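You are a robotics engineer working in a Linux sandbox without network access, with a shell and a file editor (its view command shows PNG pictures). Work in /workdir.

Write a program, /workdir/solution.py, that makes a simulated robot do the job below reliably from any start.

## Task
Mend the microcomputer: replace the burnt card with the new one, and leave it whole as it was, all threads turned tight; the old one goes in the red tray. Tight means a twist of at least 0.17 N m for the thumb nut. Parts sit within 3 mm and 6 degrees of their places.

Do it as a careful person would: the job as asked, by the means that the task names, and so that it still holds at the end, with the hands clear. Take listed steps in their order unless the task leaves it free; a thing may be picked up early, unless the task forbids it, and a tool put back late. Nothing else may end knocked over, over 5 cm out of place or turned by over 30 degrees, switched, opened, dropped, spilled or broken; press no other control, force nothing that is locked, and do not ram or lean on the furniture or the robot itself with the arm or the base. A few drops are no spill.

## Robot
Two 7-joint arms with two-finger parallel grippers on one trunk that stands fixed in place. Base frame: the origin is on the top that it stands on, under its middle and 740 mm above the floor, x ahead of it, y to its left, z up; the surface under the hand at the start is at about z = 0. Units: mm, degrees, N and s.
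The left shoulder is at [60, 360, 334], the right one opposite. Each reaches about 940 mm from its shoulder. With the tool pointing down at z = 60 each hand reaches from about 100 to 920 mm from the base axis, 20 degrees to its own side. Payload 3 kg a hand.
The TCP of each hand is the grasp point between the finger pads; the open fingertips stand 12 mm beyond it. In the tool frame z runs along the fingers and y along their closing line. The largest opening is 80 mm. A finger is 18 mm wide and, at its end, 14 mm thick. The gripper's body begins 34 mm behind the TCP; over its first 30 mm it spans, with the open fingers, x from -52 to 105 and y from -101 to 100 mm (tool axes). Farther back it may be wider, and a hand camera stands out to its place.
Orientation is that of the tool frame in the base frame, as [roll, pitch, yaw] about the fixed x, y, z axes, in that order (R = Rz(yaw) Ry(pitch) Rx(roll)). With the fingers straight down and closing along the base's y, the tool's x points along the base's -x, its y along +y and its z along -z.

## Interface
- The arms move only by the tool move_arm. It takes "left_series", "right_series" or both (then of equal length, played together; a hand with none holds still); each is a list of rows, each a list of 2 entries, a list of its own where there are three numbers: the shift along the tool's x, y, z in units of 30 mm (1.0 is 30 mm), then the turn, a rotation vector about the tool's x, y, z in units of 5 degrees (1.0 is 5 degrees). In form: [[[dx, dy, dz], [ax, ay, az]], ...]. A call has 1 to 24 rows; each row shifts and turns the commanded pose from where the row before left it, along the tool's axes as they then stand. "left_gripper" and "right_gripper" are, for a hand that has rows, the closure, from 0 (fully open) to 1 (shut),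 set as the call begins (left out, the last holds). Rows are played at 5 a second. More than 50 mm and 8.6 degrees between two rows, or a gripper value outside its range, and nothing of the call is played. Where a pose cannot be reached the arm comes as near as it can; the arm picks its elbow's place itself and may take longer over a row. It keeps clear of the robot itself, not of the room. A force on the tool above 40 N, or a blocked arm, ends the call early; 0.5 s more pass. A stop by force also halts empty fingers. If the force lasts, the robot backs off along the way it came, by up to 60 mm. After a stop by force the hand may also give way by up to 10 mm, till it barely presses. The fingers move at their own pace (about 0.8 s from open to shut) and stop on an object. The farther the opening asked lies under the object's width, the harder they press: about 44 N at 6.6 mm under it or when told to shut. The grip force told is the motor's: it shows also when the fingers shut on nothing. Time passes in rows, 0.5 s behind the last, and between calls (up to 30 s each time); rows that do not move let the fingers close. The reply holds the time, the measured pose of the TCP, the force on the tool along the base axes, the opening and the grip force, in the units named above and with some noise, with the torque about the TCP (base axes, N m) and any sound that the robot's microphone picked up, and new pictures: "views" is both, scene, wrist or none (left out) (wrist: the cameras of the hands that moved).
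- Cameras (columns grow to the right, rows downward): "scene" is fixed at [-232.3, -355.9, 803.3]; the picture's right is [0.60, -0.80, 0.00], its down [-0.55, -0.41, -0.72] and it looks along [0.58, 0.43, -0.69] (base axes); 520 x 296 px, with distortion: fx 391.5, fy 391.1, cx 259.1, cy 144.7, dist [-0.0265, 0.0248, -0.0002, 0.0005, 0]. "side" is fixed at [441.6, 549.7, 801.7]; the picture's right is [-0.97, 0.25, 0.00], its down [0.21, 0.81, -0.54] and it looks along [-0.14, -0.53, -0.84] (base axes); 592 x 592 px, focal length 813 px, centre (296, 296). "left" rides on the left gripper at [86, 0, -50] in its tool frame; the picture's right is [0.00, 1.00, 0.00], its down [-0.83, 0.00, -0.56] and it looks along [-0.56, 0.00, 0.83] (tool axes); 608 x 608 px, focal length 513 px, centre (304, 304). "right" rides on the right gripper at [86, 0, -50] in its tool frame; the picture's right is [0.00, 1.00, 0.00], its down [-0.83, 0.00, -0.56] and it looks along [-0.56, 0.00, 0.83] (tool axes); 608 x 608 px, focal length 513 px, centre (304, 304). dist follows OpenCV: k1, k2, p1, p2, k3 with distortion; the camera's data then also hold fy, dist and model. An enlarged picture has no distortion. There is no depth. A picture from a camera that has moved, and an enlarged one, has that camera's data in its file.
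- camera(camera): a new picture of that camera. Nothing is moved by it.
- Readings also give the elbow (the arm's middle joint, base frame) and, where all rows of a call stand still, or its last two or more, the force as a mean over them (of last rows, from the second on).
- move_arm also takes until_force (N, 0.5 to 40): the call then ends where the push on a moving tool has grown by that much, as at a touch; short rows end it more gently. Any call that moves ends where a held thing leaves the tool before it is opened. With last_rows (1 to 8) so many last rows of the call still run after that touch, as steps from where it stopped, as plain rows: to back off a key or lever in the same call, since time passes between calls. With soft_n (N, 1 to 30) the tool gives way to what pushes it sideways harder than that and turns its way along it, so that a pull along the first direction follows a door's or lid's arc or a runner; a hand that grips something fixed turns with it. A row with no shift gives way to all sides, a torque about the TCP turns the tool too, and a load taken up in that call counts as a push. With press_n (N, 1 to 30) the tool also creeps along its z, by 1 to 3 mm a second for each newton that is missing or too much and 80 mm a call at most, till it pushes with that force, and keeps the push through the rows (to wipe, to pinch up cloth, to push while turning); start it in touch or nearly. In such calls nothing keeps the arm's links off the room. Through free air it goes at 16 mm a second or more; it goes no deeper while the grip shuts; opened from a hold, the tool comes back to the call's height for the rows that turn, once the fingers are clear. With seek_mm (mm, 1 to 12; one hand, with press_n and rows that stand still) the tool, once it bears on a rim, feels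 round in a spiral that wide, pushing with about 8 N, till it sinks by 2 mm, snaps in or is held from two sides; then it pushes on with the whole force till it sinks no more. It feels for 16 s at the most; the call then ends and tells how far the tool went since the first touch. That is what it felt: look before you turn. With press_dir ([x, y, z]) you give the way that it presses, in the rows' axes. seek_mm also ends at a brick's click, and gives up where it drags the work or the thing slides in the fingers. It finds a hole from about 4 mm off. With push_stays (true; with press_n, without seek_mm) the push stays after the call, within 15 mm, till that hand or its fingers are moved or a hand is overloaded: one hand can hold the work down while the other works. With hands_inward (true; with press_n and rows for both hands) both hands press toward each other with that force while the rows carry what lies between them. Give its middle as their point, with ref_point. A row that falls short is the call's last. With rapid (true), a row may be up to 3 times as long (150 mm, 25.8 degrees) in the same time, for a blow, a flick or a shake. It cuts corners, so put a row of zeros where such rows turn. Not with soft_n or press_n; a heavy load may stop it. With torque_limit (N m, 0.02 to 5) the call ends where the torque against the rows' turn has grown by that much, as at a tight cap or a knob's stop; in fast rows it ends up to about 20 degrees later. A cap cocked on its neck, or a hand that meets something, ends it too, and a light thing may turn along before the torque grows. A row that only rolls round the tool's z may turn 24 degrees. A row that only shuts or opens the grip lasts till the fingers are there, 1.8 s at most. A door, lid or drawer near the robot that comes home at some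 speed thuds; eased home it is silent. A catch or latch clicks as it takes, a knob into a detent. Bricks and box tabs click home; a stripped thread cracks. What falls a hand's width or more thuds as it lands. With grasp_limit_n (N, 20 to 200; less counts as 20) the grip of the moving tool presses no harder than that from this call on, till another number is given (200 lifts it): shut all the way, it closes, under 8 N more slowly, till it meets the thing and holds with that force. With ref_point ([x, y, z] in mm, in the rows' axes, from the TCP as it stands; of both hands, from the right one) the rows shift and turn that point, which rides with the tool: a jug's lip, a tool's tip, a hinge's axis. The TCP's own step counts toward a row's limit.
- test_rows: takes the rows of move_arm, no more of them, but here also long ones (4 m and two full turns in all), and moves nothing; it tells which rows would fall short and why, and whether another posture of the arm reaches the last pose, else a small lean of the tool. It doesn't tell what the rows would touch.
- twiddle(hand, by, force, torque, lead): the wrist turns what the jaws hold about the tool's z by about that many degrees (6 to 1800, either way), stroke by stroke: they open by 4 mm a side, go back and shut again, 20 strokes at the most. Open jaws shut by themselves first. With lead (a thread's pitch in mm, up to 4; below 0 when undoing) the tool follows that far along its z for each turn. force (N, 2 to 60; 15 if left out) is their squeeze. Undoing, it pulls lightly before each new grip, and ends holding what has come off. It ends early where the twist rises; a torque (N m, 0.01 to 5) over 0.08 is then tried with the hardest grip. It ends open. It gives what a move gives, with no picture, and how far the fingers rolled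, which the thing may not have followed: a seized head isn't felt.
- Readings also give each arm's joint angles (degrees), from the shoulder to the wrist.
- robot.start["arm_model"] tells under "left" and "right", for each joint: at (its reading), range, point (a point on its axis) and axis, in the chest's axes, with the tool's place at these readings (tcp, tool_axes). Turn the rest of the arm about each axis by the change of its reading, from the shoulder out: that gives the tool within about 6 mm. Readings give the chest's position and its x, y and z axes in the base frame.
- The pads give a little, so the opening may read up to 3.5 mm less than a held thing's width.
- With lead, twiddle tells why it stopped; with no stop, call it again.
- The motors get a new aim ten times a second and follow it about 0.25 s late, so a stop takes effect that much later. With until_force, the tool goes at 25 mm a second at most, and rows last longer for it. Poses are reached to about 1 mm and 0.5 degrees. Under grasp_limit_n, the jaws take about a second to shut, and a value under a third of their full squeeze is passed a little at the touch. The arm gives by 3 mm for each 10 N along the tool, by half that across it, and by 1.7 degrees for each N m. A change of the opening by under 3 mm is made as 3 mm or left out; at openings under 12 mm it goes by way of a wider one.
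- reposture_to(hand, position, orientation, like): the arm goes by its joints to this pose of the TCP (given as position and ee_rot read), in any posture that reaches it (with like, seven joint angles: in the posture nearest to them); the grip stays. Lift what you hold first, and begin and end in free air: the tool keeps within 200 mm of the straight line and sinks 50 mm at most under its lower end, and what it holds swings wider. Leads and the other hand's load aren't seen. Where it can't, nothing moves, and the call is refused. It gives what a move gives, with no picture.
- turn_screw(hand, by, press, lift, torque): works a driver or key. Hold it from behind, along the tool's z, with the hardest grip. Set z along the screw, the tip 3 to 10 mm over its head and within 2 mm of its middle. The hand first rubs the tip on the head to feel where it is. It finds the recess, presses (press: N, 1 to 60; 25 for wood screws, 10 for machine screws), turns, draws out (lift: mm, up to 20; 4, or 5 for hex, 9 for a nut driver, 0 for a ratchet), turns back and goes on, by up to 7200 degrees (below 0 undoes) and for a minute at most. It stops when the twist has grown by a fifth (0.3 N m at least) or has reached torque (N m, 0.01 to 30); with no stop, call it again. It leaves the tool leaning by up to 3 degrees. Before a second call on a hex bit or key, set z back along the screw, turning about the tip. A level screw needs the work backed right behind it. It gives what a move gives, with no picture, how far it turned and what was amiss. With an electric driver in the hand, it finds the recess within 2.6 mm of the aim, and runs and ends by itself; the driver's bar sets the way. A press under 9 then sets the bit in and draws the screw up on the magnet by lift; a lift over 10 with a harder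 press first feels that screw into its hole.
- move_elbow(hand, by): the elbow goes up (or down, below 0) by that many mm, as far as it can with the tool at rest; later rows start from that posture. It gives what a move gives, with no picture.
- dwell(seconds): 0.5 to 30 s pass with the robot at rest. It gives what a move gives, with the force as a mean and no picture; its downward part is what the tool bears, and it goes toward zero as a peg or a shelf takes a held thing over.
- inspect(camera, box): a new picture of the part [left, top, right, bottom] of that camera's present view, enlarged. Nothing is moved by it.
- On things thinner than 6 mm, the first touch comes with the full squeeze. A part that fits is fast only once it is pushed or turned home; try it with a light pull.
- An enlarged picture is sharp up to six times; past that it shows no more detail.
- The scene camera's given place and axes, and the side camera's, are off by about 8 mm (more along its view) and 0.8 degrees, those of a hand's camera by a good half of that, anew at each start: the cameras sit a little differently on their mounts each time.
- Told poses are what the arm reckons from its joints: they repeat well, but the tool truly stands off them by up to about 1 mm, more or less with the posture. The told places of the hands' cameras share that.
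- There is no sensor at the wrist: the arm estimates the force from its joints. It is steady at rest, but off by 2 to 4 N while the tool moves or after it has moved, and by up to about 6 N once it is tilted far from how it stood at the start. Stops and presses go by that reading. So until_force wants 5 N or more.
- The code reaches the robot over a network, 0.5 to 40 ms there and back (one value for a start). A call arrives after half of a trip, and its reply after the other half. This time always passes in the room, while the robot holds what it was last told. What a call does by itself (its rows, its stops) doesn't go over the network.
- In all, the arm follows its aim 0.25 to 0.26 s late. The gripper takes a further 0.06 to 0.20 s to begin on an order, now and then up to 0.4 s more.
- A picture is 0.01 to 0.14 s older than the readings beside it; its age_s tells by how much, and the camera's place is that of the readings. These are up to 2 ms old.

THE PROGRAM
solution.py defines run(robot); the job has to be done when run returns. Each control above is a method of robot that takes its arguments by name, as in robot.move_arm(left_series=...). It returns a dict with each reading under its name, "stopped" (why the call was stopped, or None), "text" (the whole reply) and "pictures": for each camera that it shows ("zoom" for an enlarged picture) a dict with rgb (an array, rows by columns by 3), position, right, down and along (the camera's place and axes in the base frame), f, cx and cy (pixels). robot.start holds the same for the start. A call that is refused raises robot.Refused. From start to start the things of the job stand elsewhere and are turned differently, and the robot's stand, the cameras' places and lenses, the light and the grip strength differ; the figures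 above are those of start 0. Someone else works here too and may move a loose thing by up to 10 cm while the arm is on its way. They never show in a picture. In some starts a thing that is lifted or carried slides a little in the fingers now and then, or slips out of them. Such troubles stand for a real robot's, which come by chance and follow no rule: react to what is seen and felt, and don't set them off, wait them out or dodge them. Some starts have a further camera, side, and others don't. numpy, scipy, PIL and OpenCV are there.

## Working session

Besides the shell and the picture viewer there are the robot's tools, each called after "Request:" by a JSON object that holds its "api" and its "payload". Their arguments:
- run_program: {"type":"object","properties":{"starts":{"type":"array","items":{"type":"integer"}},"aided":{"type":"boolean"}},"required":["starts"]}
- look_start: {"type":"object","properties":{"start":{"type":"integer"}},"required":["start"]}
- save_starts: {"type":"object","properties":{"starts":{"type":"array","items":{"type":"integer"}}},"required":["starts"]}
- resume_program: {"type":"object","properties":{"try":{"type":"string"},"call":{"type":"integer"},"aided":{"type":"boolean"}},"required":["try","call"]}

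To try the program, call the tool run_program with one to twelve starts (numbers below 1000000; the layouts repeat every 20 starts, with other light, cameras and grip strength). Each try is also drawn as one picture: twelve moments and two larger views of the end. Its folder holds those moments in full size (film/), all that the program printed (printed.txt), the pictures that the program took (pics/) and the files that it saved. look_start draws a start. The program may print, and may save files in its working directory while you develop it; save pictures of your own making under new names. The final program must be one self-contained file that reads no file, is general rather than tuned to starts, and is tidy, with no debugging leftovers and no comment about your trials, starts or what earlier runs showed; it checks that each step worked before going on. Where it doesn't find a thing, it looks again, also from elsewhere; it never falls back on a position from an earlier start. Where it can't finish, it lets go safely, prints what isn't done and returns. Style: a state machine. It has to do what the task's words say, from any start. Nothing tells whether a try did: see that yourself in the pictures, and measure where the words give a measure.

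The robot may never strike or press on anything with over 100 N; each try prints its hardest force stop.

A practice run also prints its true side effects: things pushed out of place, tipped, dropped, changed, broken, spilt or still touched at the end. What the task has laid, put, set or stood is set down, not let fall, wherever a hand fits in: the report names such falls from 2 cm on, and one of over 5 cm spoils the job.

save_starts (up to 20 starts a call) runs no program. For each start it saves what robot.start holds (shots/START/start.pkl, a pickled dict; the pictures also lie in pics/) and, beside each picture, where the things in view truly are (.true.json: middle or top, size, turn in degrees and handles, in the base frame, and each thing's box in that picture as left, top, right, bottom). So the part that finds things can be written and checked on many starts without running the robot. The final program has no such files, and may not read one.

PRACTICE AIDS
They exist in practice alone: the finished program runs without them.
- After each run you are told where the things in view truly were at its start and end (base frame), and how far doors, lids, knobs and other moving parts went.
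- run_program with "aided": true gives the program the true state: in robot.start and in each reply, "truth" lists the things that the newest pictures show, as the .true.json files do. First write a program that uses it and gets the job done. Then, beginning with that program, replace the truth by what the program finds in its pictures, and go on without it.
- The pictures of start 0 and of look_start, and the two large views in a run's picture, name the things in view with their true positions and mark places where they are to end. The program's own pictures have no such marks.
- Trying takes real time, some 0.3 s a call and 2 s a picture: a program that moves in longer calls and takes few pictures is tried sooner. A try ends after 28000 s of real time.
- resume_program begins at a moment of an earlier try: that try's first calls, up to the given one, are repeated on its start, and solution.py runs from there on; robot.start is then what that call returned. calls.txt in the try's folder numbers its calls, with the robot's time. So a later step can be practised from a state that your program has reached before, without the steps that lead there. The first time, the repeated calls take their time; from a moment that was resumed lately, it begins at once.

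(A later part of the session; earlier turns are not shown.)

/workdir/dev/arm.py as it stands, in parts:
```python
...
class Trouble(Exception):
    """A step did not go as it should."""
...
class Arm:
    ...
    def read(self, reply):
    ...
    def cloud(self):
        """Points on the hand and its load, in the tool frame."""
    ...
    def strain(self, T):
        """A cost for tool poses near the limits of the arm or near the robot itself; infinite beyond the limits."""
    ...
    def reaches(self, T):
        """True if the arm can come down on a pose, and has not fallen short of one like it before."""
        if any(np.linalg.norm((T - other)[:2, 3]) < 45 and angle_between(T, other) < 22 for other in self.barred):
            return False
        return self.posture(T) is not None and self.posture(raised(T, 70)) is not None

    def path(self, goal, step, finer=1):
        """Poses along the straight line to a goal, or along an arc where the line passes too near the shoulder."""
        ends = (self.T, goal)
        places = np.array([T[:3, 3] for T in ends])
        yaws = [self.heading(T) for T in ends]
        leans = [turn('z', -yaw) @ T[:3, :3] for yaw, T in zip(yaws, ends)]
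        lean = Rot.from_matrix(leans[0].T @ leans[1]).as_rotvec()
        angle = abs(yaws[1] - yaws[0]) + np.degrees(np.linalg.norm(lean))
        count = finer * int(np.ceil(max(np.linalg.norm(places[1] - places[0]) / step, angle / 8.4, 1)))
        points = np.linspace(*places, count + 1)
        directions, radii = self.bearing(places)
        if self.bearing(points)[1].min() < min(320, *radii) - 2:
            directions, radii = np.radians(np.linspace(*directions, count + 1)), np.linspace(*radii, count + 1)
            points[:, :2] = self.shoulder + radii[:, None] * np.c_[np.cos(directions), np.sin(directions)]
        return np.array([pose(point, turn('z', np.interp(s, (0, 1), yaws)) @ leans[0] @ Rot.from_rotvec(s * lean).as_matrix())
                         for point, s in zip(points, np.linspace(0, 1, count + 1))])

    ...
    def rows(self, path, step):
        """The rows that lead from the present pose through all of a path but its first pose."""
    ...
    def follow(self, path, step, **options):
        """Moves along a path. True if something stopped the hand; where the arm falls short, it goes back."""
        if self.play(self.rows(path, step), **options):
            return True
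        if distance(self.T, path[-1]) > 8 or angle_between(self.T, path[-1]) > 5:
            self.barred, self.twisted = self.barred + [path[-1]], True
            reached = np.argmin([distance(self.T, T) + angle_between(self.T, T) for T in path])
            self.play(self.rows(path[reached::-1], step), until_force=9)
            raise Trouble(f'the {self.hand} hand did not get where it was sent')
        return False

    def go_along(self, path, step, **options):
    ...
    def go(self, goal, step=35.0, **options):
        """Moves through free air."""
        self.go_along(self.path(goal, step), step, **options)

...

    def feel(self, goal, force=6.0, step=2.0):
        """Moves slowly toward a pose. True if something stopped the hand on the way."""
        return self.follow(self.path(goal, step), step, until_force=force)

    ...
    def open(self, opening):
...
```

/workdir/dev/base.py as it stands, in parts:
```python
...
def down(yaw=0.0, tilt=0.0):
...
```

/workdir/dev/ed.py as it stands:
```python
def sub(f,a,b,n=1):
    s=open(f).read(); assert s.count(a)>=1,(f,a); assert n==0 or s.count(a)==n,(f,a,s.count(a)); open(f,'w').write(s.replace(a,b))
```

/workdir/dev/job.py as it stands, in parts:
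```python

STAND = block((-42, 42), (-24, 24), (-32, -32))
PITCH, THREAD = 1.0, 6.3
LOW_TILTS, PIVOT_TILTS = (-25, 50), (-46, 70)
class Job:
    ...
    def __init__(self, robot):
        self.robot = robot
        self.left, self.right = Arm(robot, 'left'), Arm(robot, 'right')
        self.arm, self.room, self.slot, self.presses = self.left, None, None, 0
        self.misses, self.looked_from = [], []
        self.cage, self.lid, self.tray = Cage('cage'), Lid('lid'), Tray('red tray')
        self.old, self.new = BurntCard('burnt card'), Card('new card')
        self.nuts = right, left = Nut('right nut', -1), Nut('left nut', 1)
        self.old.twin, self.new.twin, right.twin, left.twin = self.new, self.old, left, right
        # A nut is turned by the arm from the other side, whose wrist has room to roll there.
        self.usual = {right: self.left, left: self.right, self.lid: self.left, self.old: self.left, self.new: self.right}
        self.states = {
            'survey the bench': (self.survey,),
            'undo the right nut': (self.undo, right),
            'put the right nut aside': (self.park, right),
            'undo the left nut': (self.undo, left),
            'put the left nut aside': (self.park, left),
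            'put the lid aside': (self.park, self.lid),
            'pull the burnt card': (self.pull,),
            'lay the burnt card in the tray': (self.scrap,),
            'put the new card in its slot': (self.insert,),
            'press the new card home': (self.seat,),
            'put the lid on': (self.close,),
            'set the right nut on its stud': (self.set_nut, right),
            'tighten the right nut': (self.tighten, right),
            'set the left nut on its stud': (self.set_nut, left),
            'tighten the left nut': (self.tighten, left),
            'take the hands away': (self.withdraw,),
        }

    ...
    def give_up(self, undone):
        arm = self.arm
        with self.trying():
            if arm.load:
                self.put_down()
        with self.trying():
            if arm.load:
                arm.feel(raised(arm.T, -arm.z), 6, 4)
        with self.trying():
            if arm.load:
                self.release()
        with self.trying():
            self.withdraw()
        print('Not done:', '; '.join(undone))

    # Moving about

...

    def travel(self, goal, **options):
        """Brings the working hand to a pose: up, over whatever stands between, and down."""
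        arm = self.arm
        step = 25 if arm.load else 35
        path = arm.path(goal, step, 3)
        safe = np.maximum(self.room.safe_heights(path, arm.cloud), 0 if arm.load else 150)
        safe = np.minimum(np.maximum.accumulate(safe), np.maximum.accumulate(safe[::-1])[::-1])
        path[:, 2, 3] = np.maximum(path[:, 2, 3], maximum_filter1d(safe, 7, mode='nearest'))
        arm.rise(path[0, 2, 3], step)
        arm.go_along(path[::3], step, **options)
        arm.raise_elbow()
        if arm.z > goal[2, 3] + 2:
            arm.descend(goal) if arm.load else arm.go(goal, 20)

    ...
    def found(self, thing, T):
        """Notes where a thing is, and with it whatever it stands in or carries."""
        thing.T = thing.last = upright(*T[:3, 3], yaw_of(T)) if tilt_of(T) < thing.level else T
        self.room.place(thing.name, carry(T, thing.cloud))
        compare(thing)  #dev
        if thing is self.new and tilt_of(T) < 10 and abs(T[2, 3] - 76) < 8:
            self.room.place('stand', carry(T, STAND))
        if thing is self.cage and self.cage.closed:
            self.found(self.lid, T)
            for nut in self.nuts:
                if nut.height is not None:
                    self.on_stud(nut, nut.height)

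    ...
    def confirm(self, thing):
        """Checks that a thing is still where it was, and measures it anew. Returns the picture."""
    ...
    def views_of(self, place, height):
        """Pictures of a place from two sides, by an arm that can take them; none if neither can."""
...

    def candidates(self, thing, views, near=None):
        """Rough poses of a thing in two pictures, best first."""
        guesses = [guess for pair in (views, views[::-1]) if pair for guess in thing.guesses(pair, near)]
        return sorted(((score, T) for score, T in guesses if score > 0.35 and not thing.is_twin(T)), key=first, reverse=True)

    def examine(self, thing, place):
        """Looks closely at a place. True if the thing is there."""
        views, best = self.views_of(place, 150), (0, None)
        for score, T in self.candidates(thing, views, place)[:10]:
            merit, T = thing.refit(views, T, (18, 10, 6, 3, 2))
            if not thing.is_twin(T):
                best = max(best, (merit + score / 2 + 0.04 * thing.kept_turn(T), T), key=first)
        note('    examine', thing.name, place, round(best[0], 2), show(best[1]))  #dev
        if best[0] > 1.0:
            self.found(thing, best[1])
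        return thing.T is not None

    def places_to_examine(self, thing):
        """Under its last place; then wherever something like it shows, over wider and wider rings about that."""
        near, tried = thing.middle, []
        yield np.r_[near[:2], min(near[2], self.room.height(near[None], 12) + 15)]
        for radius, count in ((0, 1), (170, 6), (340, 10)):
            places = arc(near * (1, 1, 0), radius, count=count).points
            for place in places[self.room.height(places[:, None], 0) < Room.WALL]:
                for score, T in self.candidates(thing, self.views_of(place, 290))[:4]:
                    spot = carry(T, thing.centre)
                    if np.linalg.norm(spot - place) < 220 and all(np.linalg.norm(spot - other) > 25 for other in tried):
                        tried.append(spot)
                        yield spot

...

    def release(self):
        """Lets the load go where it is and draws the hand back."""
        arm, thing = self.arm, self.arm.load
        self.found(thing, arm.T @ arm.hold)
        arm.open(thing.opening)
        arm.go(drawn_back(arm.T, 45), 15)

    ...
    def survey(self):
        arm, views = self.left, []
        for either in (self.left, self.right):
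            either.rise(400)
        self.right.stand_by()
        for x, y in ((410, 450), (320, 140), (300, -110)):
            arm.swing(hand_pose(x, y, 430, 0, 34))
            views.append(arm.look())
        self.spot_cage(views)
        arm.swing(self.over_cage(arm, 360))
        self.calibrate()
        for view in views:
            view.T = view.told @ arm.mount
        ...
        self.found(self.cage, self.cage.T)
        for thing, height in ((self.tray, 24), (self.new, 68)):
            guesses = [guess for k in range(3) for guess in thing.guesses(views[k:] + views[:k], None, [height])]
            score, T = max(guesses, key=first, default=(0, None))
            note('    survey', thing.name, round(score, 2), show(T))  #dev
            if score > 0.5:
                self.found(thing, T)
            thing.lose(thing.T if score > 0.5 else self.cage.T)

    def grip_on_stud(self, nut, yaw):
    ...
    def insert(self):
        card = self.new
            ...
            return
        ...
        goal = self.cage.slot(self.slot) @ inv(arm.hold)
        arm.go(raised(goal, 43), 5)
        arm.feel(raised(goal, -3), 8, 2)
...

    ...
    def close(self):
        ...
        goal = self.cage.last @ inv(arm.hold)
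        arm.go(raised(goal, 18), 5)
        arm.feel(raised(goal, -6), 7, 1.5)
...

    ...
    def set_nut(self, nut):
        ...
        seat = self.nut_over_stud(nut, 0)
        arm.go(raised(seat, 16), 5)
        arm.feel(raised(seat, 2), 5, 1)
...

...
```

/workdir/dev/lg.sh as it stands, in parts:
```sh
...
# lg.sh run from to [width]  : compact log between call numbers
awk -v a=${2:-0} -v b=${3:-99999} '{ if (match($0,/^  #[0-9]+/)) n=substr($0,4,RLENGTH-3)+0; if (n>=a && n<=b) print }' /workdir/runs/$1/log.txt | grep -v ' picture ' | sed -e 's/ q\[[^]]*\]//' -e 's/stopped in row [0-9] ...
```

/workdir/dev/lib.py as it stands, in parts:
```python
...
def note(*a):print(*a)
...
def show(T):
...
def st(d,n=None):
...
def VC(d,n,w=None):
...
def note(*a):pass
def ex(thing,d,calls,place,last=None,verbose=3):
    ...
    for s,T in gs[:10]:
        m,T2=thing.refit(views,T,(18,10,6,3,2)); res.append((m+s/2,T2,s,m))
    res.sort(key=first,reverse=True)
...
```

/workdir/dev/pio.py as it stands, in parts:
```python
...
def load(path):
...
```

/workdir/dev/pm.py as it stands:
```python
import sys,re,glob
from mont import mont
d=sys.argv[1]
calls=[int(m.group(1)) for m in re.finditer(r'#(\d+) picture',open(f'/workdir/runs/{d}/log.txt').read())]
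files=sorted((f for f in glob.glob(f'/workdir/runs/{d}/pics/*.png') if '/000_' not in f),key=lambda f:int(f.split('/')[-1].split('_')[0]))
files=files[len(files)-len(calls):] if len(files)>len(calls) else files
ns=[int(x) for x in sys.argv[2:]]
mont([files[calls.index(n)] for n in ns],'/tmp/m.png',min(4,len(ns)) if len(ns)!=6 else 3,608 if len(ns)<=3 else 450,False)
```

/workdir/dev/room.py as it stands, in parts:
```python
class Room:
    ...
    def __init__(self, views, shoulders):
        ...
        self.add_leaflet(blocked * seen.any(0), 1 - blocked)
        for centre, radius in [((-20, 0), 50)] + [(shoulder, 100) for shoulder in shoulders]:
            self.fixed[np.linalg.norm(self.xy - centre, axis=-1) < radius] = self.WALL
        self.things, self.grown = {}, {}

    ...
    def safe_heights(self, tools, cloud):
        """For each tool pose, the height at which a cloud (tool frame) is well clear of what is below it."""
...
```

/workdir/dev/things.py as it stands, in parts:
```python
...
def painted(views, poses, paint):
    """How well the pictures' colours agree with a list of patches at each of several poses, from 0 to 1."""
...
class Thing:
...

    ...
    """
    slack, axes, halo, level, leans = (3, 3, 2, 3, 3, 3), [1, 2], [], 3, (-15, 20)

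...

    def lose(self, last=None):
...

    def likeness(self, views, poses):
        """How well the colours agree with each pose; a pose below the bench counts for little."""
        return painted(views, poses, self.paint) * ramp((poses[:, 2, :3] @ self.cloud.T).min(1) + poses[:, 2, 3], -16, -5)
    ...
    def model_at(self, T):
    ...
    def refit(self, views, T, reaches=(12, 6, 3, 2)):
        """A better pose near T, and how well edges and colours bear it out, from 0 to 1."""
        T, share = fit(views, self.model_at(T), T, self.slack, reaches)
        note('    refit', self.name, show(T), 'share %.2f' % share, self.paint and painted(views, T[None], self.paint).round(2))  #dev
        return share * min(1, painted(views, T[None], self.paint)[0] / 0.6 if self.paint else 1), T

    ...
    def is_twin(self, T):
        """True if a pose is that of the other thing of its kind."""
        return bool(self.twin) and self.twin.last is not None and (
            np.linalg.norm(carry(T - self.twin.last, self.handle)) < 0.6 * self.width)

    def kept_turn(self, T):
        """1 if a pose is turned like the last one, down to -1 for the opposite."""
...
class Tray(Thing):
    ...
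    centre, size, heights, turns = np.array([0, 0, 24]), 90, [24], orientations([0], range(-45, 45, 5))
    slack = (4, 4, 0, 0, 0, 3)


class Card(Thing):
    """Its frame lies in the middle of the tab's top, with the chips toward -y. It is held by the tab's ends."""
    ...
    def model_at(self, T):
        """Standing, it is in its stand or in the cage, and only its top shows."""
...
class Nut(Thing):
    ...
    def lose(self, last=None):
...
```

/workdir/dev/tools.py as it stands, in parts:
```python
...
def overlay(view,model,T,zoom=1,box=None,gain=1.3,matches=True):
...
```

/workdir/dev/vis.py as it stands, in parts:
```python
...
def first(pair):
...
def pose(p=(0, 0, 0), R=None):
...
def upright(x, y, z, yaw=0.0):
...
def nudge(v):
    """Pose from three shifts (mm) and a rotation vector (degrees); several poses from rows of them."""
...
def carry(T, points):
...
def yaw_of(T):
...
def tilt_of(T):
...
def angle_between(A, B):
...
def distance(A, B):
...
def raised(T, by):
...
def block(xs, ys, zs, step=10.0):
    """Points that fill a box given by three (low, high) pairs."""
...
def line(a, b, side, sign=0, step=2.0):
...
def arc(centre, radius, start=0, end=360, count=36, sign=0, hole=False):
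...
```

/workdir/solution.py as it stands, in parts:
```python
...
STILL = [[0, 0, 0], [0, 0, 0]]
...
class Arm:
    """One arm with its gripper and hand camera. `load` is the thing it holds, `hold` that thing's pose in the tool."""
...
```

```bash
cd /workdir/dev; grep -v -E "refit|picture|TRUE (lid|cage)|in hand" ../runs/017_start49/log.txt | awk '/STATE set the right nut/,/STATE set the left nut/' | sed -e 's/ q\[[^]]*\]//' -e 's/stopped in row [0-9]* ([a-z]* hand): //' -e 's/the force on the tool changed by as much as was asked[^|]*/TOUCH/' | grep -v -E "shut<|roll_to<grip|go<grip_on_stud<tighten|open<tighten" | cut -c1-260
```

```text
STATE set the right nut on its stud call 254
    grip left 14.6 [258.85 -91.34 18.24 | 180.00 0.00 165.00]
  #255 t425.4 L travel<take<fetch p[258.6 -92.5 150.5] y-14.8 F[0.0, 1.0, -0.1] T0.11 w36.8 
  #256 t426.9 L go<travel<take p[258.7 -91.1 62.7] y-15.5 F[0.9, 0.4, -0.2] T-0.02 w36.8 
    TRUE right nut [258.7 -91.2   8.5] err [-0.3  0.8 -0.5] yaw -90.0/-170.0 tilt 0.0/0
  #258 t427.7 L go<grasp<take p[258.7 -91.2 53.7] y-15.0 F[-1.0, -0.5, -0.2] T0.03 w36.8 
  #259 t429.4 L feel<grasp<take p[258.1 -91.0 24.1] y-15.0 F[-2.1, -0.1, 0.6] T0.0 w36.8 
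  #260 t430.9 L feel<grasp<take p[259.3 -92.1 18.2] y-15.0 F[-1.9, 0.3, -0.5] T0.04 w36.8 
  #262 t433.6 L feel<lift<take p[259.1 -91.0 28.2] y-15.0 F[-1.2, -0.2, -2.7] T0.0 w24.2 
  #263 t434.7 L go<rise<travel p[259.3 -90.9 96.8] y-15.0 F[0.5, 0.7, -1.9] T0.0 w24.2 
  #264 t437.2 L travel<set_nut p[180.6 -33.8 152.9] y-89.5 F[-0.5, -0.8, -1.1] T0.16 w24.2 
    hold [0.43 0.76 1.58 | -179.08 -0.18 -90.07] lean 0.9 share 0.95
    TRUE right nut [181.4 -33.5 142.8] err [ 0.4  0.5 -0.2] yaw -179.4/116.0 tilt 1.0/0
  #267 t438.8 L go<set_nut p[180.2 -32.8 139.8] y-89.9 F[-0.6, -0.1, -0.7] T0.1 w24.2 
  #268 t441.8 L feel<set_nut p[180.4 -32.6 129.8] y-89.9 F[-0.5, -0.4, 0.7] T0.15 w24.2 TOUCH
    TRUE right nut [181.2 -32.1 119.7] err [ 1.2 -0.1 -0.3] yaw -179.8/115.0 tilt 0.0/0
  #269 t442.7 L open<release<set_nut p[180.4 -32.6 129.8] y-89.9 F[-0.5, -0.6, 0.5] T0.15 w36.1 
  #270 t443.8 L go<release<set_nut p[181.0 -33.2 175.2] y-89.9 F[0.8, 0.0, -0.3] T-0.15 w36.1 
    TRUE right nut [181.1 -32.2 119.8] err [ 1.1 -0.2 -0.2] yaw 0.2/115.0 tilt 0.0/0
STATE tighten the right nut call 270
  #271 t444.8 L travel<see_cage<tighten p[180.8 -32.1 165.2] y-89.6 F[-0.8, -0.1, 0.7] T-0.07 w36.1 
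    TRUE right nut [181.1 -32.1 119.8] err [ 1.1 -0.1 -0.2] yaw 0.2/115.0 tilt 0.0/0
  #275 t449.1 L feel<grip_on_stud<tighten p[181.1 -32.0 128.7] y21.8 F[-0.7, 0.4, 1.5] T0.13 w33.1 
  #277 t454.3 L roll_to<tighten p[180.1 -31.5 128.0] y-257.9 F[-3.1, 3.7, 4.9] T-0.06 w22.5 
    TRUE right nut [181.1 -32.1 119. ] err [ 1.1 -0.1  0. ] yaw 0.2/-166.0 tilt 0.0/0
    height [180.76 -32.50 127.93 | 0.00 0.00 0.22] 0.88
    TRUE right nut [180.8 -32.5 119.4] err [ 0.8 -0.5  0.4] yaw 0.2/-166.0 tilt 0.0/0
    TRUE right nut [181.1 -32.1 119.4] err [ 1.1 -0.1  0.4] yaw 0.2/-166.0 tilt 0.0/0
  #283 t464.9 L roll_to<tighten p[180.2 -31.7 127.5] y-258.0 F[-3.3, 3.9, 3.2] T0.0 w22.8 
    TRUE right nut [181.1 -32.1 118.7] err [ 1.1 -0.1  0.7] yaw 0.2/-79.0 tilt 0.0/0
    height [180.68 -32.52 127.11 | 0.00 0.00 0.22] 0.83
    TRUE right nut [180.7 -32.5 118.6] err [ 0.7 -0.5  0.6] yaw 0.2/-79.0 tilt 0.0/0
    TRUE right nut [181.1 -32.1 118.6] err [ 1.1 -0.1  0.6] yaw 0.2/-79.0 tilt 0.0/0
  #289 t477.4 L roll_to<tighten p[180.4 -32.6 126.9] y-257.7 F[-4.5, -3.5, 2.0] T-0.06 w22.8 
    TRUE right nut [181.1 -32.1 117.8] err [ 1.1 -0.1 -0.2] yaw 0.2/12.0 tilt 0.0/0
    height [180.93 -32.79 126.30 | 0.00 0.00 0.22] 0.89
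    TRUE right nut [180.9 -32.8 117.8] err [ 0.9 -0.8 -0.2] yaw 0.2/12.0 tilt 0.0/0
    TRUE right nut [181.1 -32.1 117.8] err [ 1.1 -0.1 -0.2] yaw 0.2/12.0 tilt 0.0/0
  #295 t487.4 L roll_to<tighten p[180.8 -32.4 126.1] y-258.4 F[-2.5, -4.5, -1.1] T0.15 w22.8 
    TRUE right nut [181.1 -32.1 117. ] err [0.1 0.9 0. ] yaw 0.2/101.0 tilt 0.0/0
    height [181.40 -32.70 125.49 | 0.00 0.00 0.22] 0.88
    TRUE right nut [181.4 -32.7 117. ] err [ 0.4  0.3 -0. ] yaw 0.2/101.0 tilt 0.0/0
    TRUE right nut [181.1 -32.1 117. ] err [ 0.1  0.9 -0. ] yaw 0.2/101.0 tilt 0.0/0
  #301 t497.3 L roll_to<tighten p[180.5 -33.4 125.9] y-258.0 F[1.4, -6.1, -0.2] T0.14 w22.8 
    TRUE right nut [181.1 -32.1 116.2] err [0.1 0.9 0.2] yaw 0.2/-169.0 tilt 0.0/0
    height [180.81 -32.86 124.72 | 0.00 0.00 0.22] 0.91
    TRUE right nut [180.8 -32.9 116.2] err [-0.2  0.1  0.2] yaw 0.2/-169.0 tilt 0.0/0
    TRUE right nut [181.1 -32.1 116.2] err [0.1 0.9 0.2] yaw 0.2/-169.0 tilt 0.0/0
  #307 t506.9 L roll_to<tighten p[180.5 -32.6 124.5] y-258.1 F[-2.5, 0.1, -0.5] T0.08 w23.2 
    TRUE right nut [181.1 -32.1 115.4] err [0.1 0.9 0.4] yaw 0.2/-85.0 tilt 0.0/0
    height [180.78 -32.89 124.25 | 0.00 0.00 0.22] 0.91
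    TRUE right nut [180.8 -32.9 115.8] err [-0.2  0.1  0.8] yaw 0.2/-84.0 tilt 0.0/0
    TRUE right nut [181.1 -32.1 115.8] err [0.1 0.9 0.8] yaw 0.2/-84.0 tilt 0.0/0
  #313 t516.0 L roll_to<tighten p[180.3 -31.7 125.1] y-258.1 F[-3.2, -1.2, -1.5] T-0.12 w23.9 
    TRUE right nut [181.1 -32.1 115. ] err [ 0.1  0.9 -0. ] yaw 0.2/-3.0 tilt 0.0/0
    height [180.95 -32.92 123.33 | 0.00 0.00 0.22] 0.91
    TRUE right nut [180.9 -32.9 114.8] err [-0.1  0.1 -0.2] yaw 0.2/-3.0 tilt 0.0/0
    TRUE right nut [181.1 -32.1 114.8] err [ 0.1  0.9 -0.2] yaw 0.2/-3.0 tilt 0.0/0
  #319 t526.5 L roll_to<tighten p[180.4 -31.7 123.9] y-257.9 F[-1.0, 2.3, 0.2] T-0.04 w23.5 
    TRUE right nut [181.1 -32.1 114.1] err [0.1 0.9 0.1] yaw 0.2/95.0 tilt 0.0/0
    height [181.09 -32.84 122.89 | 0.00 0.00 0.22] 0.86
    TRUE right nut [181.1 -32.8 114.4] err [0.1 0.2 0.4] yaw 0.2/95.0 tilt 0.0/0
    TRUE right nut [181.1 -32.1 114.4] err [0.1 0.9 0.4] yaw 0.2/95.0 tilt 0.0/0
  #325 t534.1 L roll_to<tighten p[181.2 -32.8 124.7] y-5.7 F[-1.0, -0.1, 0.1] T-0.06 w22.8 the torque grew by the amount asked; the commanded pose is now the measured one
    TRUE right nut [181.1 -32.1 114.3] err [1.1 0.9 0.3] yaw 0.2/84.0 tilt 0.0/0
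    height [179.47 -31.88 122.20 | 0.00 0.00 0.22] 0.89
    TRUE right nut [179.5 -31.9 113.7] err [-0.5  1.1 -0.3] yaw 0.2/84.0 tilt 0.0/0
    TRUE right nut [181.1 -32.1 113.7] err [ 1.1  0.9 -0.3] yaw 0.2/84.0 tilt 0.0/0
  #331 t554.1 L tighten p[180.4 -31.9 123.0] y-99.1 F[0.6, 0.2, -1.3] T0.13 w38.0 fingers rolled: 38.0 | strokes: 2 | stopped: the twist at the wrist rose to the torque asked for
  #332 t555.0 L go<rise<travel p[180.3 -31.9 150.8] y-99.1 F[-0.5, 0.2, -1.3] T0.08 w38.0 
  #333 t555.9 L travel<see_cage<tighten p[181.4 -32.6 165.1] y-89.7 F[-1.4, 0.4, -1.2] T0.1 w38.0 
    TRUE right nut [180.8 -32.7 113.7] err [ 0.8  0.3 -0.3] yaw 0.3/83.0 tilt 0.0/0
STATE set the left nut on its stud call 334
```

```bash
cd /workdir/dev; python - <<'EOF'
from ed import sub
sub('arm.py', '''    def path(self, goal, step, finer=1):
        """Poses along the straight line to a goal, or along an arc where the line passes too near the shoulder."""
        ends = (self.T, goal)
''', '''    def path(self, ends, step, finer=1):
        """Poses along the straight line between two, or along an arc where the line passes too near the shoulder."""
''')
sub('arm.py', "self.go_along(self.path(goal, step), step, **options)", "self.go_along(self.path((self.T, goal), step), step, **options)")
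sub('arm.py', "return self.follow(self.path(goal, step), step, until_force=force)", "return self.follow(self.path((self.T, goal), step), step, until_force=force)")
sub('arm.py', '''    def feel(self, goal''', '''    def settle(self, goal):
        """Comes down on a pose in short moves, each of which corrects what the one before missed."""
        for height in (5, 2, 0):
            self.go(raised(goal, height), 5)

    def feel(self, goal''')
sub('arm.py', '''        """True if the arm can come down on a pose, and has not fallen short of one like it before."""
        if any(np.linalg.norm((T - other)[:2, 3]) < 45 and angle_between(T, other) < 22 for other in self.barred):
''', '''        """True if the arm can come down on a pose, and has not failed to get to one like it before."""
        if sum(np.linalg.norm((T - other)[:2, 3]) < 45 and angle_between(T, other) < 22 for other in self.barred) > 1:
''')
sub('arm.py', '''            self.barred, self.twisted = self.barred + [path[-1]], True
''', '''            self.barred += [path[-1]] * (2 if distance(self.T, path[-1]) < 40 else 1)
            self.twisted = True
''')
sub('job.py', '''    def travel(self, goal, **options):
        """Brings the working hand to a pose: up, over whatever stands between, and down."""
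        arm = self.arm
        step = 25 if arm.load else 35
        path = arm.path(goal, step, 3)
        safe = np.maximum(self.room.safe_heights(path, arm.cloud), 0 if arm.load else 150)
        safe = np.minimum(np.maximum.accumulate(safe), np.maximum.accumulate(safe[::-1])[::-1])
        path[:, 2, 3] = np.maximum(path[:, 2, 3], maximum_filter1d(safe, 7, mode='nearest'))
''', '''    def route(self, stops, step):
        """A path from the hand through some poses, raised over whatever stands under it, with its cost."""
        arm = self.arm
        path = np.vstack([arm.T[None]] + [arm.path(ends, step, 3)[1:] for ends in zip([arm.T] + stops, stops)])
        safe = np.maximum(self.room.safe_heights(path, arm.cloud), 0 if arm.load else 150)
        safe = np.minimum(np.maximum.accumulate(safe), np.maximum.accumulate(safe[::-1])[::-1])
        path[:, 2, 3] = np.maximum(path[:, 2, 3], maximum_filter1d(safe, 7, mode='nearest'))
        return safe.max() + 4 * np.minimum(arm.strain(path), 40).max() + len(path) / 2, path

    def travel(self, goal, **options):
        """Brings the working hand to a pose: up, across and down. Where room is tight, it turns at a point off the line."""
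        arm = self.arm
        step = 25 if arm.load else 35
        routes = [self.route([goal], step)]
        if routes[0][0] > 280:
            points = [point for radius in (70, 140) for point in arc((arm.T + goal)[:3, 3] / 2, radius, count=8).points]
            routes += [self.route([pose(point, arm.T[:3, :3]), pose(point, goal[:3, :3]), goal], step) for point in points]
        note('    routes', np.round([cost for cost, _ in routes])) if len(routes) > 1 else None  #dev
        path = min(routes, key=first)[1]
''')
sub('job.py', '''    def release(self):
        """Lets the load go where it is and draws the hand back."""
        arm, thing = self.arm, self.arm.load
        self.found(thing, arm.T @ arm.hold)
''', '''    def release(self, steady=True):
        """Lets the load go and draws the hand back. Unless it stands steady, it has to be sought afterwards."""
        arm, thing = self.arm, self.arm.load
        self.found(thing, arm.T @ arm.hold)
        if not steady:
            thing.lose()
''')
sub('job.py', '''                self.release()
                thing.lose()
''', '''                self.release(steady=False)
''')
sub('job.py', '''        self.release()
        if abs(wanted - tilt) > 5 or tilt_of(thing.T) > 15:
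            thing.lose()
        else:
            self.confirm(thing)
''', '''        self.release(steady=abs(wanted - tilt) < 5 and tilt_of(arm.T @ arm.hold) < 15)
        if thing.T is not None:
            self.confirm(thing)
''')
sub('job.py', '''        self.release()
        card.lose()
''', '''        self.release(steady=False)
''')
sub('job.py', "arm.go(raised(goal, 43), 5)", "arm.settle(raised(goal, 42))")
sub('job.py', "arm.go(raised(goal, 18), 5)", "arm.settle(raised(goal, 16))")
sub('job.py', "arm.go(raised(seat, 16), 5)", "arm.settle(raised(seat, 14))")
sub('job.py', '''            merit, T = thing.refit(views, T, (18, 10, 6, 3, 2))
''', '''            merit, T = thing.refit(views, thing.refit(views, T, (18, 10, 6, 3))[1], (6, 3, 2))
''')
sub('room.py', '''        for centre, radius in [((-20, 0), 50)] + [(shoulder, 100) for shoulder in shoulders]:
            self.fixed[np.linalg.norm(self.xy - centre, axis=-1) < radius] = self.WALL
''', '''        robot = [((0, 0), 90, 110), ((-20, 0), 50, self.WALL)] + [(shoulder, 104, self.WALL) for shoulder in shoulders]
        for centre, radius, height in robot:
            self.fixed[np.linalg.norm(self.xy - centre, axis=-1) < radius] = height
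''')
sub('things.py', "slack, axes, halo, level, leans = (3, 3, 2, 3, 3, 3), [1, 2], [], 3, (-15, 20)", "slack, axes, halo, level, leans, contrast = (3, 3, 2, 3, 3, 3), [1, 2], [], 3, (-15, 20), 1.0")
sub('things.py', "        return share * min(1, painted", "        return share / self.contrast * min(1, painted")
sub('things.py', "    slack = (4, 4, 0, 0, 0, 3)\n", "    slack, contrast = (4, 4, 0, 0, 0, 3), 0.65\n")
sub('lib.py', "m,T2=thing.refit(views,T,(18,10,6,3,2))", "m,T2=thing.refit(views,thing.refit(views,T,(18,10,6,3))[1],(6,3,2))")
EOF
grep -n "\.path(" *.py | grep -v "^h_t1\|^e[0-9]\|^t[0-9]\|base.py"
./py <<'EOF'
from lib import *
for calls,place in [((236,238),(186,64,117)),((244,246),(173,73,102)),((252,254),(201,60,120)),((260,262),(185,103,141)),((264,266),(173,82,77)),((310,312),(186,64,117))]:
    ex(Card('c'),'017_start61',calls,place,verbose=2)
EOF
```

```text
arm.py:178:        self.go_along(self.path((self.T, goal), step), step, **options)
arm.py:191:        return self.follow(self.path((self.T, goal), step), step, until_force=force)
job.py:101:        path = np.vstack([arm.T[None]] + [arm.path(ends, step, 3)[1:] for ends in zip([arm.T] + stops, stops)])
017_start61 (236, 238) t 1.7 2.8
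   1.07 score 0.84 merit 0.65 [163.67 75.08 109.19 | -4.81 -31.21 -8.30] tilt 32
   0.96 score 0.84 merit 0.54 [177.39 88.38 85.19 | 55.96 75.37 128.63] tilt 82
017_start61 (244, 246) t 1.7 2.7
   1.02 score 0.83 merit 0.61 [158.40 89.26 66.13 | -73.05 74.39 74.06] tilt 86
   0.96 score 0.82 merit 0.55 [161.83 84.80 87.37 | -106.49 61.01 25.97] tilt 98
017_start61 (252, 254) t 1.7 2.8
   0.94 score 0.83 merit 0.53 [153.06 84.78 89.08 | 51.69 -67.21 -87.38] tilt 76
   0.94 score 0.82 merit 0.53 [163.56 76.21 107.17 | -12.15 -32.57 -6.55] tilt 35
017_start61 (260, 262) t 1.6 2.7
   0.99 score 0.82 merit 0.58 [151.79 82.49 80.39 | 57.37 -82.28 -88.42] tilt 86
   0.99 score 0.82 merit 0.58 [156.26 82.23 62.26 | -30.67 80.16 127.23] tilt 82
017_start61 (264, 266) t 1.7 2.8
   1.22 score 0.84 merit 0.80 [163.68 74.33 109.51 | -2.40 -28.47 -8.11] tilt 29
   0.93 score 0.82 merit 0.52 [175.65 85.80 87.52 | 31.17 68.94 109.67] tilt 72
017_start61 (310, 312) t 1.6 2.7
   1.09 score 0.81 merit 0.69 [163.51 74.84 108.73 | -4.67 -31.34 -7.92] tilt 32
   0.96 score 0.85 merit 0.53 [164.01 91.01 76.90 | 54.68 70.19 145.32] tilt 79
```

```bash
cd /workdir/dev; python - <<'EOF'
from ed import sub
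sub('job.py', '''    def candidates(self, thing, views, near=None):
        """Rough poses of a thing in two pictures, best first."""
        guesses = [guess for pair in (views, views[::-1]) if pair for guess in thing.guesses(pair, near)]
        return sorted(((score, T) for score, T in guesses if score > 0.35 and not thing.is_twin(T)), key=first, reverse=True)

    def examine(self, thing, place):
        """Looks closely at a place. True if the thing is there."""
        views, best = self.views_of(place, 150), (0, None)
        for score, T in self.candidates(thing, views, place)[:10]:
            merit, T = thing.refit(views, thing.refit(views, T, (18, 10, 6, 3))[1], (6, 3, 2))
            if not thing.is_twin(T):
                best = max(best, (merit + score / 2 + 0.04 * thing.kept_turn(T), T), key=first)
        note('    examine', thing.name, place, round(best[0], 2), show(best[1]))  #dev
        if best[0] > 1.0:
            self.found(thing, best[1])
        return thing.T is not None

''', '')
sub('job.py', "self.candidates(thing, self.views_of(place, 290))[:4]", "thing.candidates(self.views_of(place, 290))[:4]")
sub('job.py', '''        self.looked_from = []
        if not any(self.examine(thing, place) for place in self.places_to_examine(thing)):
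            raise Trouble(f'the {thing.name} cannot be found')
''', '''        self.looked_from, best = [], (0, None)
        for count, place in enumerate(self.places_to_examine(thing)):
            best = max(best, thing.identify(self.views_of(place, 150), place), key=first)
            note('    examine', thing.name, place, round(best[0], 2), show(best[1]))  #dev
            if best[0] > max(1.13 - 0.03 * count, 1):
                break
        if best[0] < 0.95:
            raise Trouble(f'the {thing.name} cannot be found')
        self.found(thing, best[1])
''')
sub('things.py', '''    def likeness(self, views, poses):
        """How well the colours agree with each pose; a pose below''', '''    def candidates(self, views, near=None):
        """Rough poses from two pictures, best first."""
        guesses = [guess for pair in (views, views[::-1]) if pair for guess in self.guesses(pair, near)]
        return sorted(((score, T) for score, T in guesses if score > 0.35 and not self.is_twin(T)), key=first, reverse=True)

    def identify(self, views, near):
        """How sure it is, from about 1 on, that the thing lies near a point, and its pose there."""
        def judged(score, T, reaches):
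            merit, T = self.refit(views, T, reaches)
            return (merit + score / 2 + 0.04 * self.kept_turn(T)) * (not self.is_twin(T)), T, score

        fits = sorted((judged(*guess, (18, 10, 6, 3, 2)) for guess in self.candidates(views, near)[:10]), key=first)
        jolts = nudge(np.random.default_rng(0).normal(size=(8, 6)) * self.slack * (0.4, 0.4, 0.4, 1.5, 1.5, 1.5))
        fits += [judged(score, T @ jolt, (8, 5, 3, 2)) for _, T, score in fits[-4:] for jolt in jolts]
        return max(fits, key=first, default=(0, None))[:2]

    def likeness(self, views, poses):
        """How well the colours agree with each pose; a pose below''')
s=open('lib.py').read(); s=s[:s.index('def ex(')]+'''def ex(thing,d,calls,place,last=None,pic=False):
    views=[VC(d,n) for n in calls]; t=time.time()
    thing.last=last if last is not None else pose()
    v,T=thing.identify(views,None if place is None else np.array(place,float))
    print(d,calls,'t %.1f  %.2f'%(time.time()-t,v),show(T),'tilt %.0f'%tilt_of(T) if T is not None else '')
    return [overlay(v,thing.model_at(T),T,box='auto') for v in views] if pic else T
'''
open('lib.py','w').write(s)
sub('things.py', '''        note('    refit', self.name, show(T), 'share %.2f' % share, self.paint and painted(views, T[None], self.paint).round(2))  #dev
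''', '''        len(views) > 1 or note('    refit', self.name, show(T), 'share %.2f' % share, self.paint and painted(views, T[None], self.paint).round(2))  #dev
''')
EOF
./py <<'EOF'
from lib import *
for calls,place in [((236,238),(186,64,117)),((244,246),(173,73,102)),((252,254),(201,60,120)),((256,258),(211,-18,33)),((260,262),(185,103,141)),((264,266),(173,82,77)),((281,283),(229,50,24)),((310,312),(186,64,117))]:
    ex(Card('c'),'017_start61',calls,place)
# all examinations of the last run
import re
for d in sorted(glob.glob('/workdir/runs/017_*')):
    d=d.split('/')[-1]
    if d[-2:] in ('56',): continue
    pics_=[]
    for l in open(f'/workdir/runs/{d}/log.txt'):
        m=re.match(r'\s+#(\d+) picture',l)
        if m: pics_.append(int(m.group(1)))
        m=re.match(r'\s+examine (.*?) \[(.*?)\] (\S+) (.*)',l)
        if m and not (d[-2:]=='61' and pics_[-1]>230):
            name=m.group(1); th={'new card':Card,'burnt card':BurntCard,'red tray':Tray,'cage':Cage}.get(name)
            if name=='cage': continue
            print(name,m.group(3),end=' -> '); ex(th(name),d,pics_[-2:],[float(x) for x in m.group(2).split()])
EOF
```

```text
017_start61 (236, 238) t 4.1  1.28 [163.76 74.61 109.68 | -2.41 -28.73 -7.93] tilt 29
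017_start61 (244, 246) t 4.1  1.00 [167.06 89.09 86.82 | -41.10 66.81 49.02] tilt 73
017_start61 (252, 254) t 3.9  1.01 [163.53 76.27 106.68 | -11.91 -33.61 -6.62] tilt 35
017_start61 (256, 258) t 3.2  0.55 [186.63 8.33 130.84 | 8.31 -19.83 4.71] tilt 21
017_start61 (260, 262) t 3.8  1.03 [150.71 81.62 84.86 | 44.41 -83.45 -73.54] tilt 85
017_start61 (264, 266) t 4.0  1.36 [163.72 74.47 109.38 | -3.08 -29.10 -8.27] tilt 29
017_start61 (281, 283) t 1.7  0.68 [201.01 80.04 53.71 | 73.65 14.91 142.56] tilt 74
017_start61 (310, 312) t 4.0  1.22 [163.48 74.45 109.41 | -2.41 -28.64 -7.97] tilt 29
red tray 1.33 -> 017_start42 [168, 170] t 1.6  1.78 [212.46 -74.23 0.00 | 0.00 0.00 -11.20] tilt 0
burnt card 1.42 -> 017_start42 [190, 192] t 3.3  1.39 [229.42 -61.55 9.86 | -85.44 -0.25 -57.98] tilt 85
new card 1.31 -> 017_start42 [199, 201] t 3.2  1.34 [241.35 236.69 75.56 | 0.34 -0.21 -1.77] tilt 0
red tray 1.29 -> 017_start47 [169, 171] t 1.6  1.72 [248.03 -93.19 0.00 | 0.00 0.00 8.06] tilt 0
red tray 1.27 -> 017_start47 [187, 189] t 1.6  1.68 [248.08 -92.89 0.00 | 0.00 0.00 8.07] tilt 0
burnt card 1.39 -> 017_start47 [198, 200] t 3.1  1.37 [240.35 -77.44 9.73 | -85.30 0.03 29.84] tilt 85
new card 0 -> 017_start47 [198, 200] t 2.3  0.43 [249.80 -292.17 74.64 | 88.90 53.43 -98.38] tilt 89
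new card 0.9 -> 017_start47 [214, 217] t 3.8  1.13 [240.97 -77.51 8.23 | -87.48 -0.93 29.69] tilt 87
new card 0.87 -> 017_start47 [219, 221] t 3.8  1.12 [240.96 -77.70 7.98 | -87.54 -1.13 29.83] tilt 88
new card 0 -> 017_start47 [219, 221] t 0.1  0.00 None 
new card 0.9 -> 017_start47 [227, 229] t 3.7  1.13 [240.81 -77.49 7.62 | -87.13 -0.75 29.72] tilt 87
new card 0 -> 017_start47 [227, 229] t 0.1  0.00 None 
new card 1.34 -> 017_start47 [239, 241] t 3.1  1.40 [156.49 141.87 75.30 | 1.19 0.03 -12.07] tilt 1
red tray 1.2 -> 017_start49 [174, 176] t 1.7  1.61 [160.29 -126.66 0.00 | 0.00 0.00 9.62] tilt 0
burnt card 1.32 -> 017_start49 [195, 197] t 3.4  1.31 [157.92 -111.10 9.24 | -85.54 -0.32 11.36] tilt 86
new card 1.44 -> 017_start49 [204, 206] t 2.8  1.45 [198.32 197.31 75.57 | 0.88 -0.36 -18.98] tilt 1
red tray 1.22 -> 017_start55 [167, 170] t 1.7  1.61 [139.71 -199.54 0.00 | 0.00 0.00 24.47] tilt 0
burnt card 1.34 -> 017_start55 [207, 209] t 3.4  1.31 [131.44 -185.00 9.31 | -86.13 -1.26 27.29] tilt 86
new card 1.26 -> 017_start55 [216, 218] t 3.2  1.28 [127.57 170.73 76.00 | 1.14 -0.34 4.50] tilt 1
red tray 1.36 -> 017_start61 [172, 174] t 1.6  1.83 [114.46 -156.67 -0.00 | 0.00 0.00 -21.01] tilt 0
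burnt card 1.4 -> 017_start61 [199, 201] t 3.3  1.37 [128.03 -139.46 8.01 | -86.05 -0.44 -39.36] tilt 86
new card 1.18 -> 017_start61 [214, 216] t 2.9  1.19 [88.88 185.19 75.65 | 0.50 -0.63 -5.41] tilt 1
```

```bash
cd /workdir/dev; grep -h -E "survey (new|red)" -A1 ../runs/01[57]_*/log.txt | grep -v "^--" | cut -c1-130 | paste - - | cut -c1-210 | grep "new card"; grep -E "examine new" ../runs/017_start47/log.txt; python pm.py 017_start47 6 8 10
```

```text
    survey new card 0.88 [237.91 237.62 72.37 | -3.26 -1.50 -2.22]	    TRUE new card [238.7 235.6  37.4] err [-2.3 -0.4 -3.6] yaw -2.2/-92.0 tilt 3.6/1
    survey new card 0.76 [195.42 158.01 77.20 | -11.08 -9.33 12.18]	    TRUE new card [202.3 152.6  43.3] err [ 7.3 -5.4  2.3] yaw 12.2/-74.0 tilt 14.5/1
    survey new card 0.67 [151.49 143.40 73.62 | -5.41 -10.11 -18.45]	    TRUE new card [156.2 138.3  39.3] err [ 0.2 -2.7 -1.7] yaw -18.5/-102.0 tilt 11.5/1
    survey new card 0.89 [239.57 237.61 73.57 | -3.00 -0.63 -2.43]	    TRUE new card [239.9 235.8  38.6] err [-1.1 -0.2 -2.4] yaw -2.4/-92.0 tilt 3.1/1
    survey new card 0.73 [267.07 -362.58 66.45 | 126.50 -59.62 93.49]	    TRUE new card [ 240.1 -382.2   77. ] err [  84.1 -523.2   36. ] yaw 93.5/-102.0 tilt 107.5/1
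    survey new card 0.7 [197.42 199.07 76.32 | -5.61 0.13 -19.68]	    TRUE new card [196.2 195.9  41.5] err [-1.8 -2.1  0.5] yaw -19.7/-109.0 tilt 5.6/1
    survey new card 0.64 [128.02 168.45 76.26 | -4.95 1.40 0.72]	    TRUE new card [127.2 165.4  41.4] err [-0.8 -5.6  0.4] yaw 0.7/-86.0 tilt 5.1/1
    survey new card 0.69 [111.52 180.32 76.05 | -36.72 -53.43 49.88]	    TRUE new card [142.  184.1  59.3] err [-10.   -0.9  18.3] yaw 49.9/-81.0 tilt 61.5/1
    survey new card 0.65 [94.81 185.31 75.67 | -7.45 0.22 -5.18]	    TRUE new card [ 94.3 180.8  41. ] err [ 5.3 -5.2 -0. ] yaw -5.2/-96.0 tilt 7.5/1
    examine new card [ 260.91 -367.07   68.86] 0 None
    examine new card [ 276.14 -136.08    3.93] 0.9 [277.77 -141.82 4.25 | -93.33 0.74 -150.28]
    examine new card [ 283.56 -140.29   33.6 ] 0.87 [278.05 -141.72 4.14 | -92.82 0.04 -149.95]
    examine new card [ 664.5  -183.32    9.18] 0 None
    examine new card [249.99 -92.47  29.58] 0.9 [277.41 -141.78 3.57 | -93.62 0.81 -150.50]
    examine new card [-296.43 -427.45  146.33] 0 None
    examine new card [152.05 151.62  55.4 ] 1.34 [156.49 141.87 75.30 | 1.19 0.03 -12.07]
```

View /tmp/m.png

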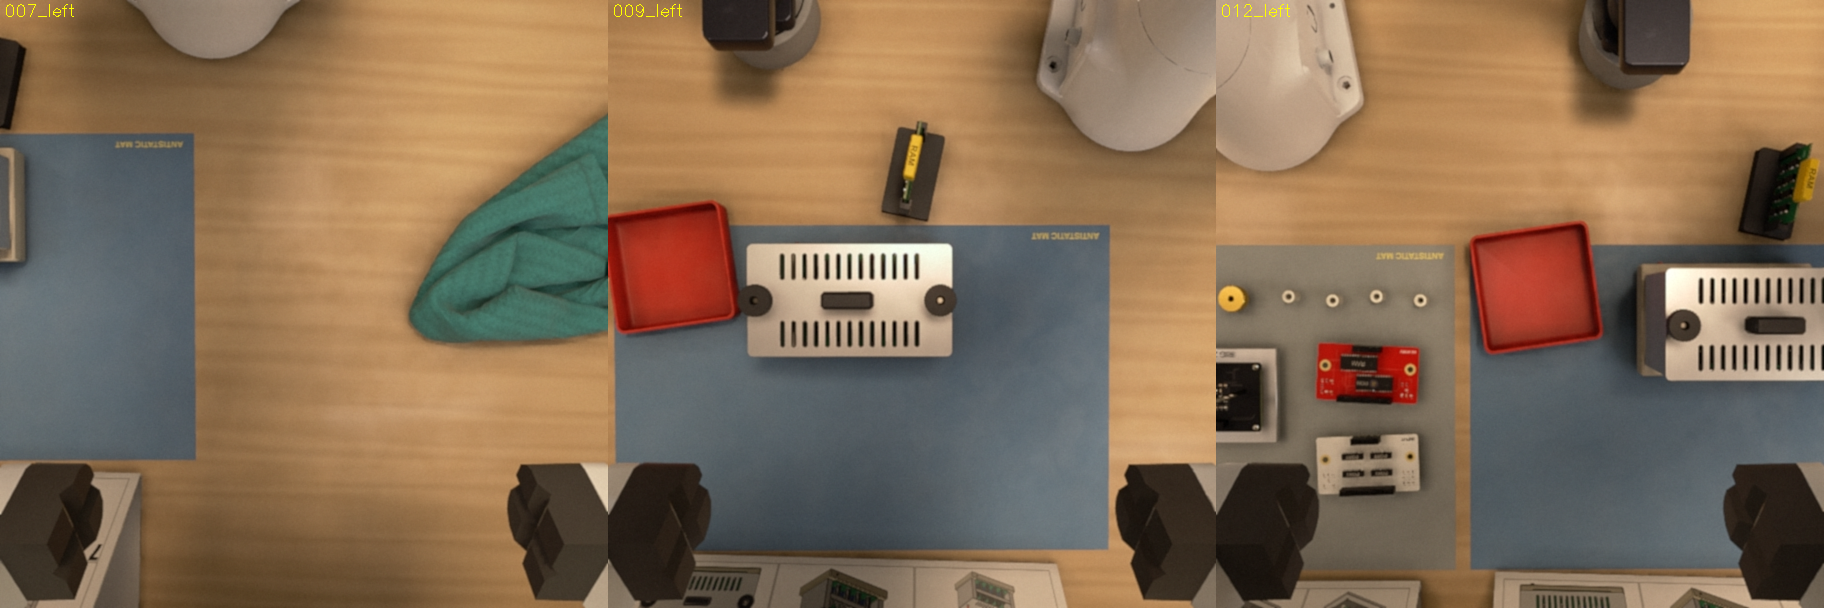

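```bash
cd /workdir/dev; python - <<'EOF'
from ed import sub
sub('job.py', '''        for thing, height in ((self.tray, 24), (self.new, 68)):
            guesses = [guess for k in range(3) for guess in thing.guesses(views[k:] + views[:k], None, [height])]
            score, T = max(guesses, key=first, default=(0, None))
            note('    survey', thing.name, round(score, 2), show(T))  #dev
            if score > 0.5:
                self.found(thing, T)
            thing.lose(thing.T if score > 0.5 else self.cage.T)
''', '''        for thing, z in ((self.tray, 0), (self.new, STANDING_TOP)):
            guesses = [(score - tilt_of(T) / 300 - distance(T, self.cage.T) / 1500, T) for k in range(3)
                       for score, T in thing.guesses(views[k:] + views[:k], None, [z + thing.centre[2]])]
            score, T = max(guesses, key=first, default=(0, None))
            note('    survey', thing.name, round(score, 2), show(T))  #dev
            if score > 0.3:
                self.found(thing, upright(*carry(T, thing.centre)[:2], z, yaw_of(T)))
            thing.lose(thing.T if score > 0.3 else self.cage.T)
''')
sub('job.py', "STAND = block((-42, 42), (-24, 24), (-32, -32))\n", "STAND, STANDING_TOP = block((-42, 42), (-24, 24), (-32, -32)), 76.0\n")
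sub('job.py', "abs(T[2, 3] - 76) < 8", "abs(T[2, 3] - STANDING_TOP) < 8")
sub('things.py', '''        return bool(self.twin) and self.twin.last is not None and (
            np.linalg.norm(carry(T - self.twin.last, self.handle)) < 0.6 * self.width)
''', '''        if self.twin is None or self.twin.last is None:
            return False
        return np.linalg.norm(carry(T - self.twin.last, [self.handle, self.cloud.mean(0)]), axis=1).min() < 0.6 * self.width
''')
EOF
./py <<'EOF'
from lib import *
for d in sorted(glob.glob('/workdir/runs/01[57]_*')):
    d=d.split('/')[-1]
    if d[-2:]=='56': continue
    s=st(d,30); cage=s['things']['cage']['last']
    views=[VC(d,n) for n in (6,8,10)]
    for thing,z in ((Tray('t'),0),(Card('c'),76)):
        g=sorted([(score - tilt_of(T) / 300 - distance(T, cage) / 1500, T) for k in range(3) for score, T in thing.guesses(views[k:] + views[:k], None, [z + thing.centre[2]])],key=first,reverse=True)
        other=[x for x in g if distance(x[1],g[0][1])>50]
        print(d,round(g[0][0],2),show(g[0][1]),'next',round(other[0][0],2) if other else None)
EOF
python build.py
```

```text
015_start42 0.8 [213.32 -72.19 0.00 | 0.00 0.00 -9.81] next 0.34
015_start42 0.77 [237.91 237.62 72.37 | -3.26 -1.50 -2.22] next -0.09
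015_start45 0.73 [260.17 -202.99 -0.00 | 0.00 0.00 34.19] next 0.4
015_start45 0.59 [195.42 158.01 77.20 | -11.08 -9.33 12.18] next 0.03
015_start47 0.79 [249.59 -90.84 0.00 | 0.00 0.00 9.90] next 0.34
015_start47 0.56 [162.20 141.19 78.31 | -5.73 8.92 -20.89] next -0.05
017_start42 0.8 [213.46 -72.15 0.00 | 0.00 0.00 -9.92] next 0.34
017_start42 0.77 [239.57 237.61 73.57 | -3.00 -0.63 -2.43] next -0.2
017_start47 0.79 [250.22 -91.31 0.00 | 0.00 0.00 9.84] next 0.34
017_start47 0.58 [156.17 141.01 78.19 | -2.81 -0.81 -19.82] next 0.05
017_start49 0.77 [162.82 -128.79 -0.00 | 0.00 0.00 8.99] next 0.33
017_start49 0.57 [197.42 199.07 76.32 | -5.61 0.13 -19.68] next 0.05
017_start55 0.72 [141.38 -197.89 0.00 | 0.00 0.00 22.21] next 0.27
017_start55 0.41 [112.38 167.63 73.83 | -0.56 -5.62 -4.19] next None
017_start61 0.73 [119.69 -150.63 0.00 | 0.00 0.00 -21.05] next 0.33
017_start61 0.47 [88.74 185.52 73.81 | -5.11 -44.14 -11.17] next 0.07
1914 lines
```

```bash
cd /workdir/dev; cat > h_drop.py <<'EOF'
def hook(job):
    rng = np.random.default_rng(int(abs(job.robot.start['left_position'][0] * 10) + job.robot.start['pictures']['left']['rgb'].sum() % 9973) if 'pictures' in job.robot.start else 1)
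    left = [2]
    plain = Arm.play
    def play(self, rows, opening=None, **options):
        moving = self.load and len(rows) > 2 and 'press_n' not in options and np.abs(np.array(rows)[:, 0]).sum() > 0.6
        if moving and left[0] and rng.random() < (0.07 if 'until_force' not in options else 0.03):
            left[0] -= 1
            k = int(rng.integers(1, len(rows)))
            stopped = plain(self, rows[:k], opening, **options)
            if stopped: return stopped
            note('SABOTAGE', self.load.name, show(self.T @ self.hold))
            plain(self, [STILL], self.width + 6)
            plain(self, [STILL], 0)
        return plain(self, rows, opening, **options)
    Arm.play = play
EOF
python build.py h_drop.py
```

```text
1932 lines
```

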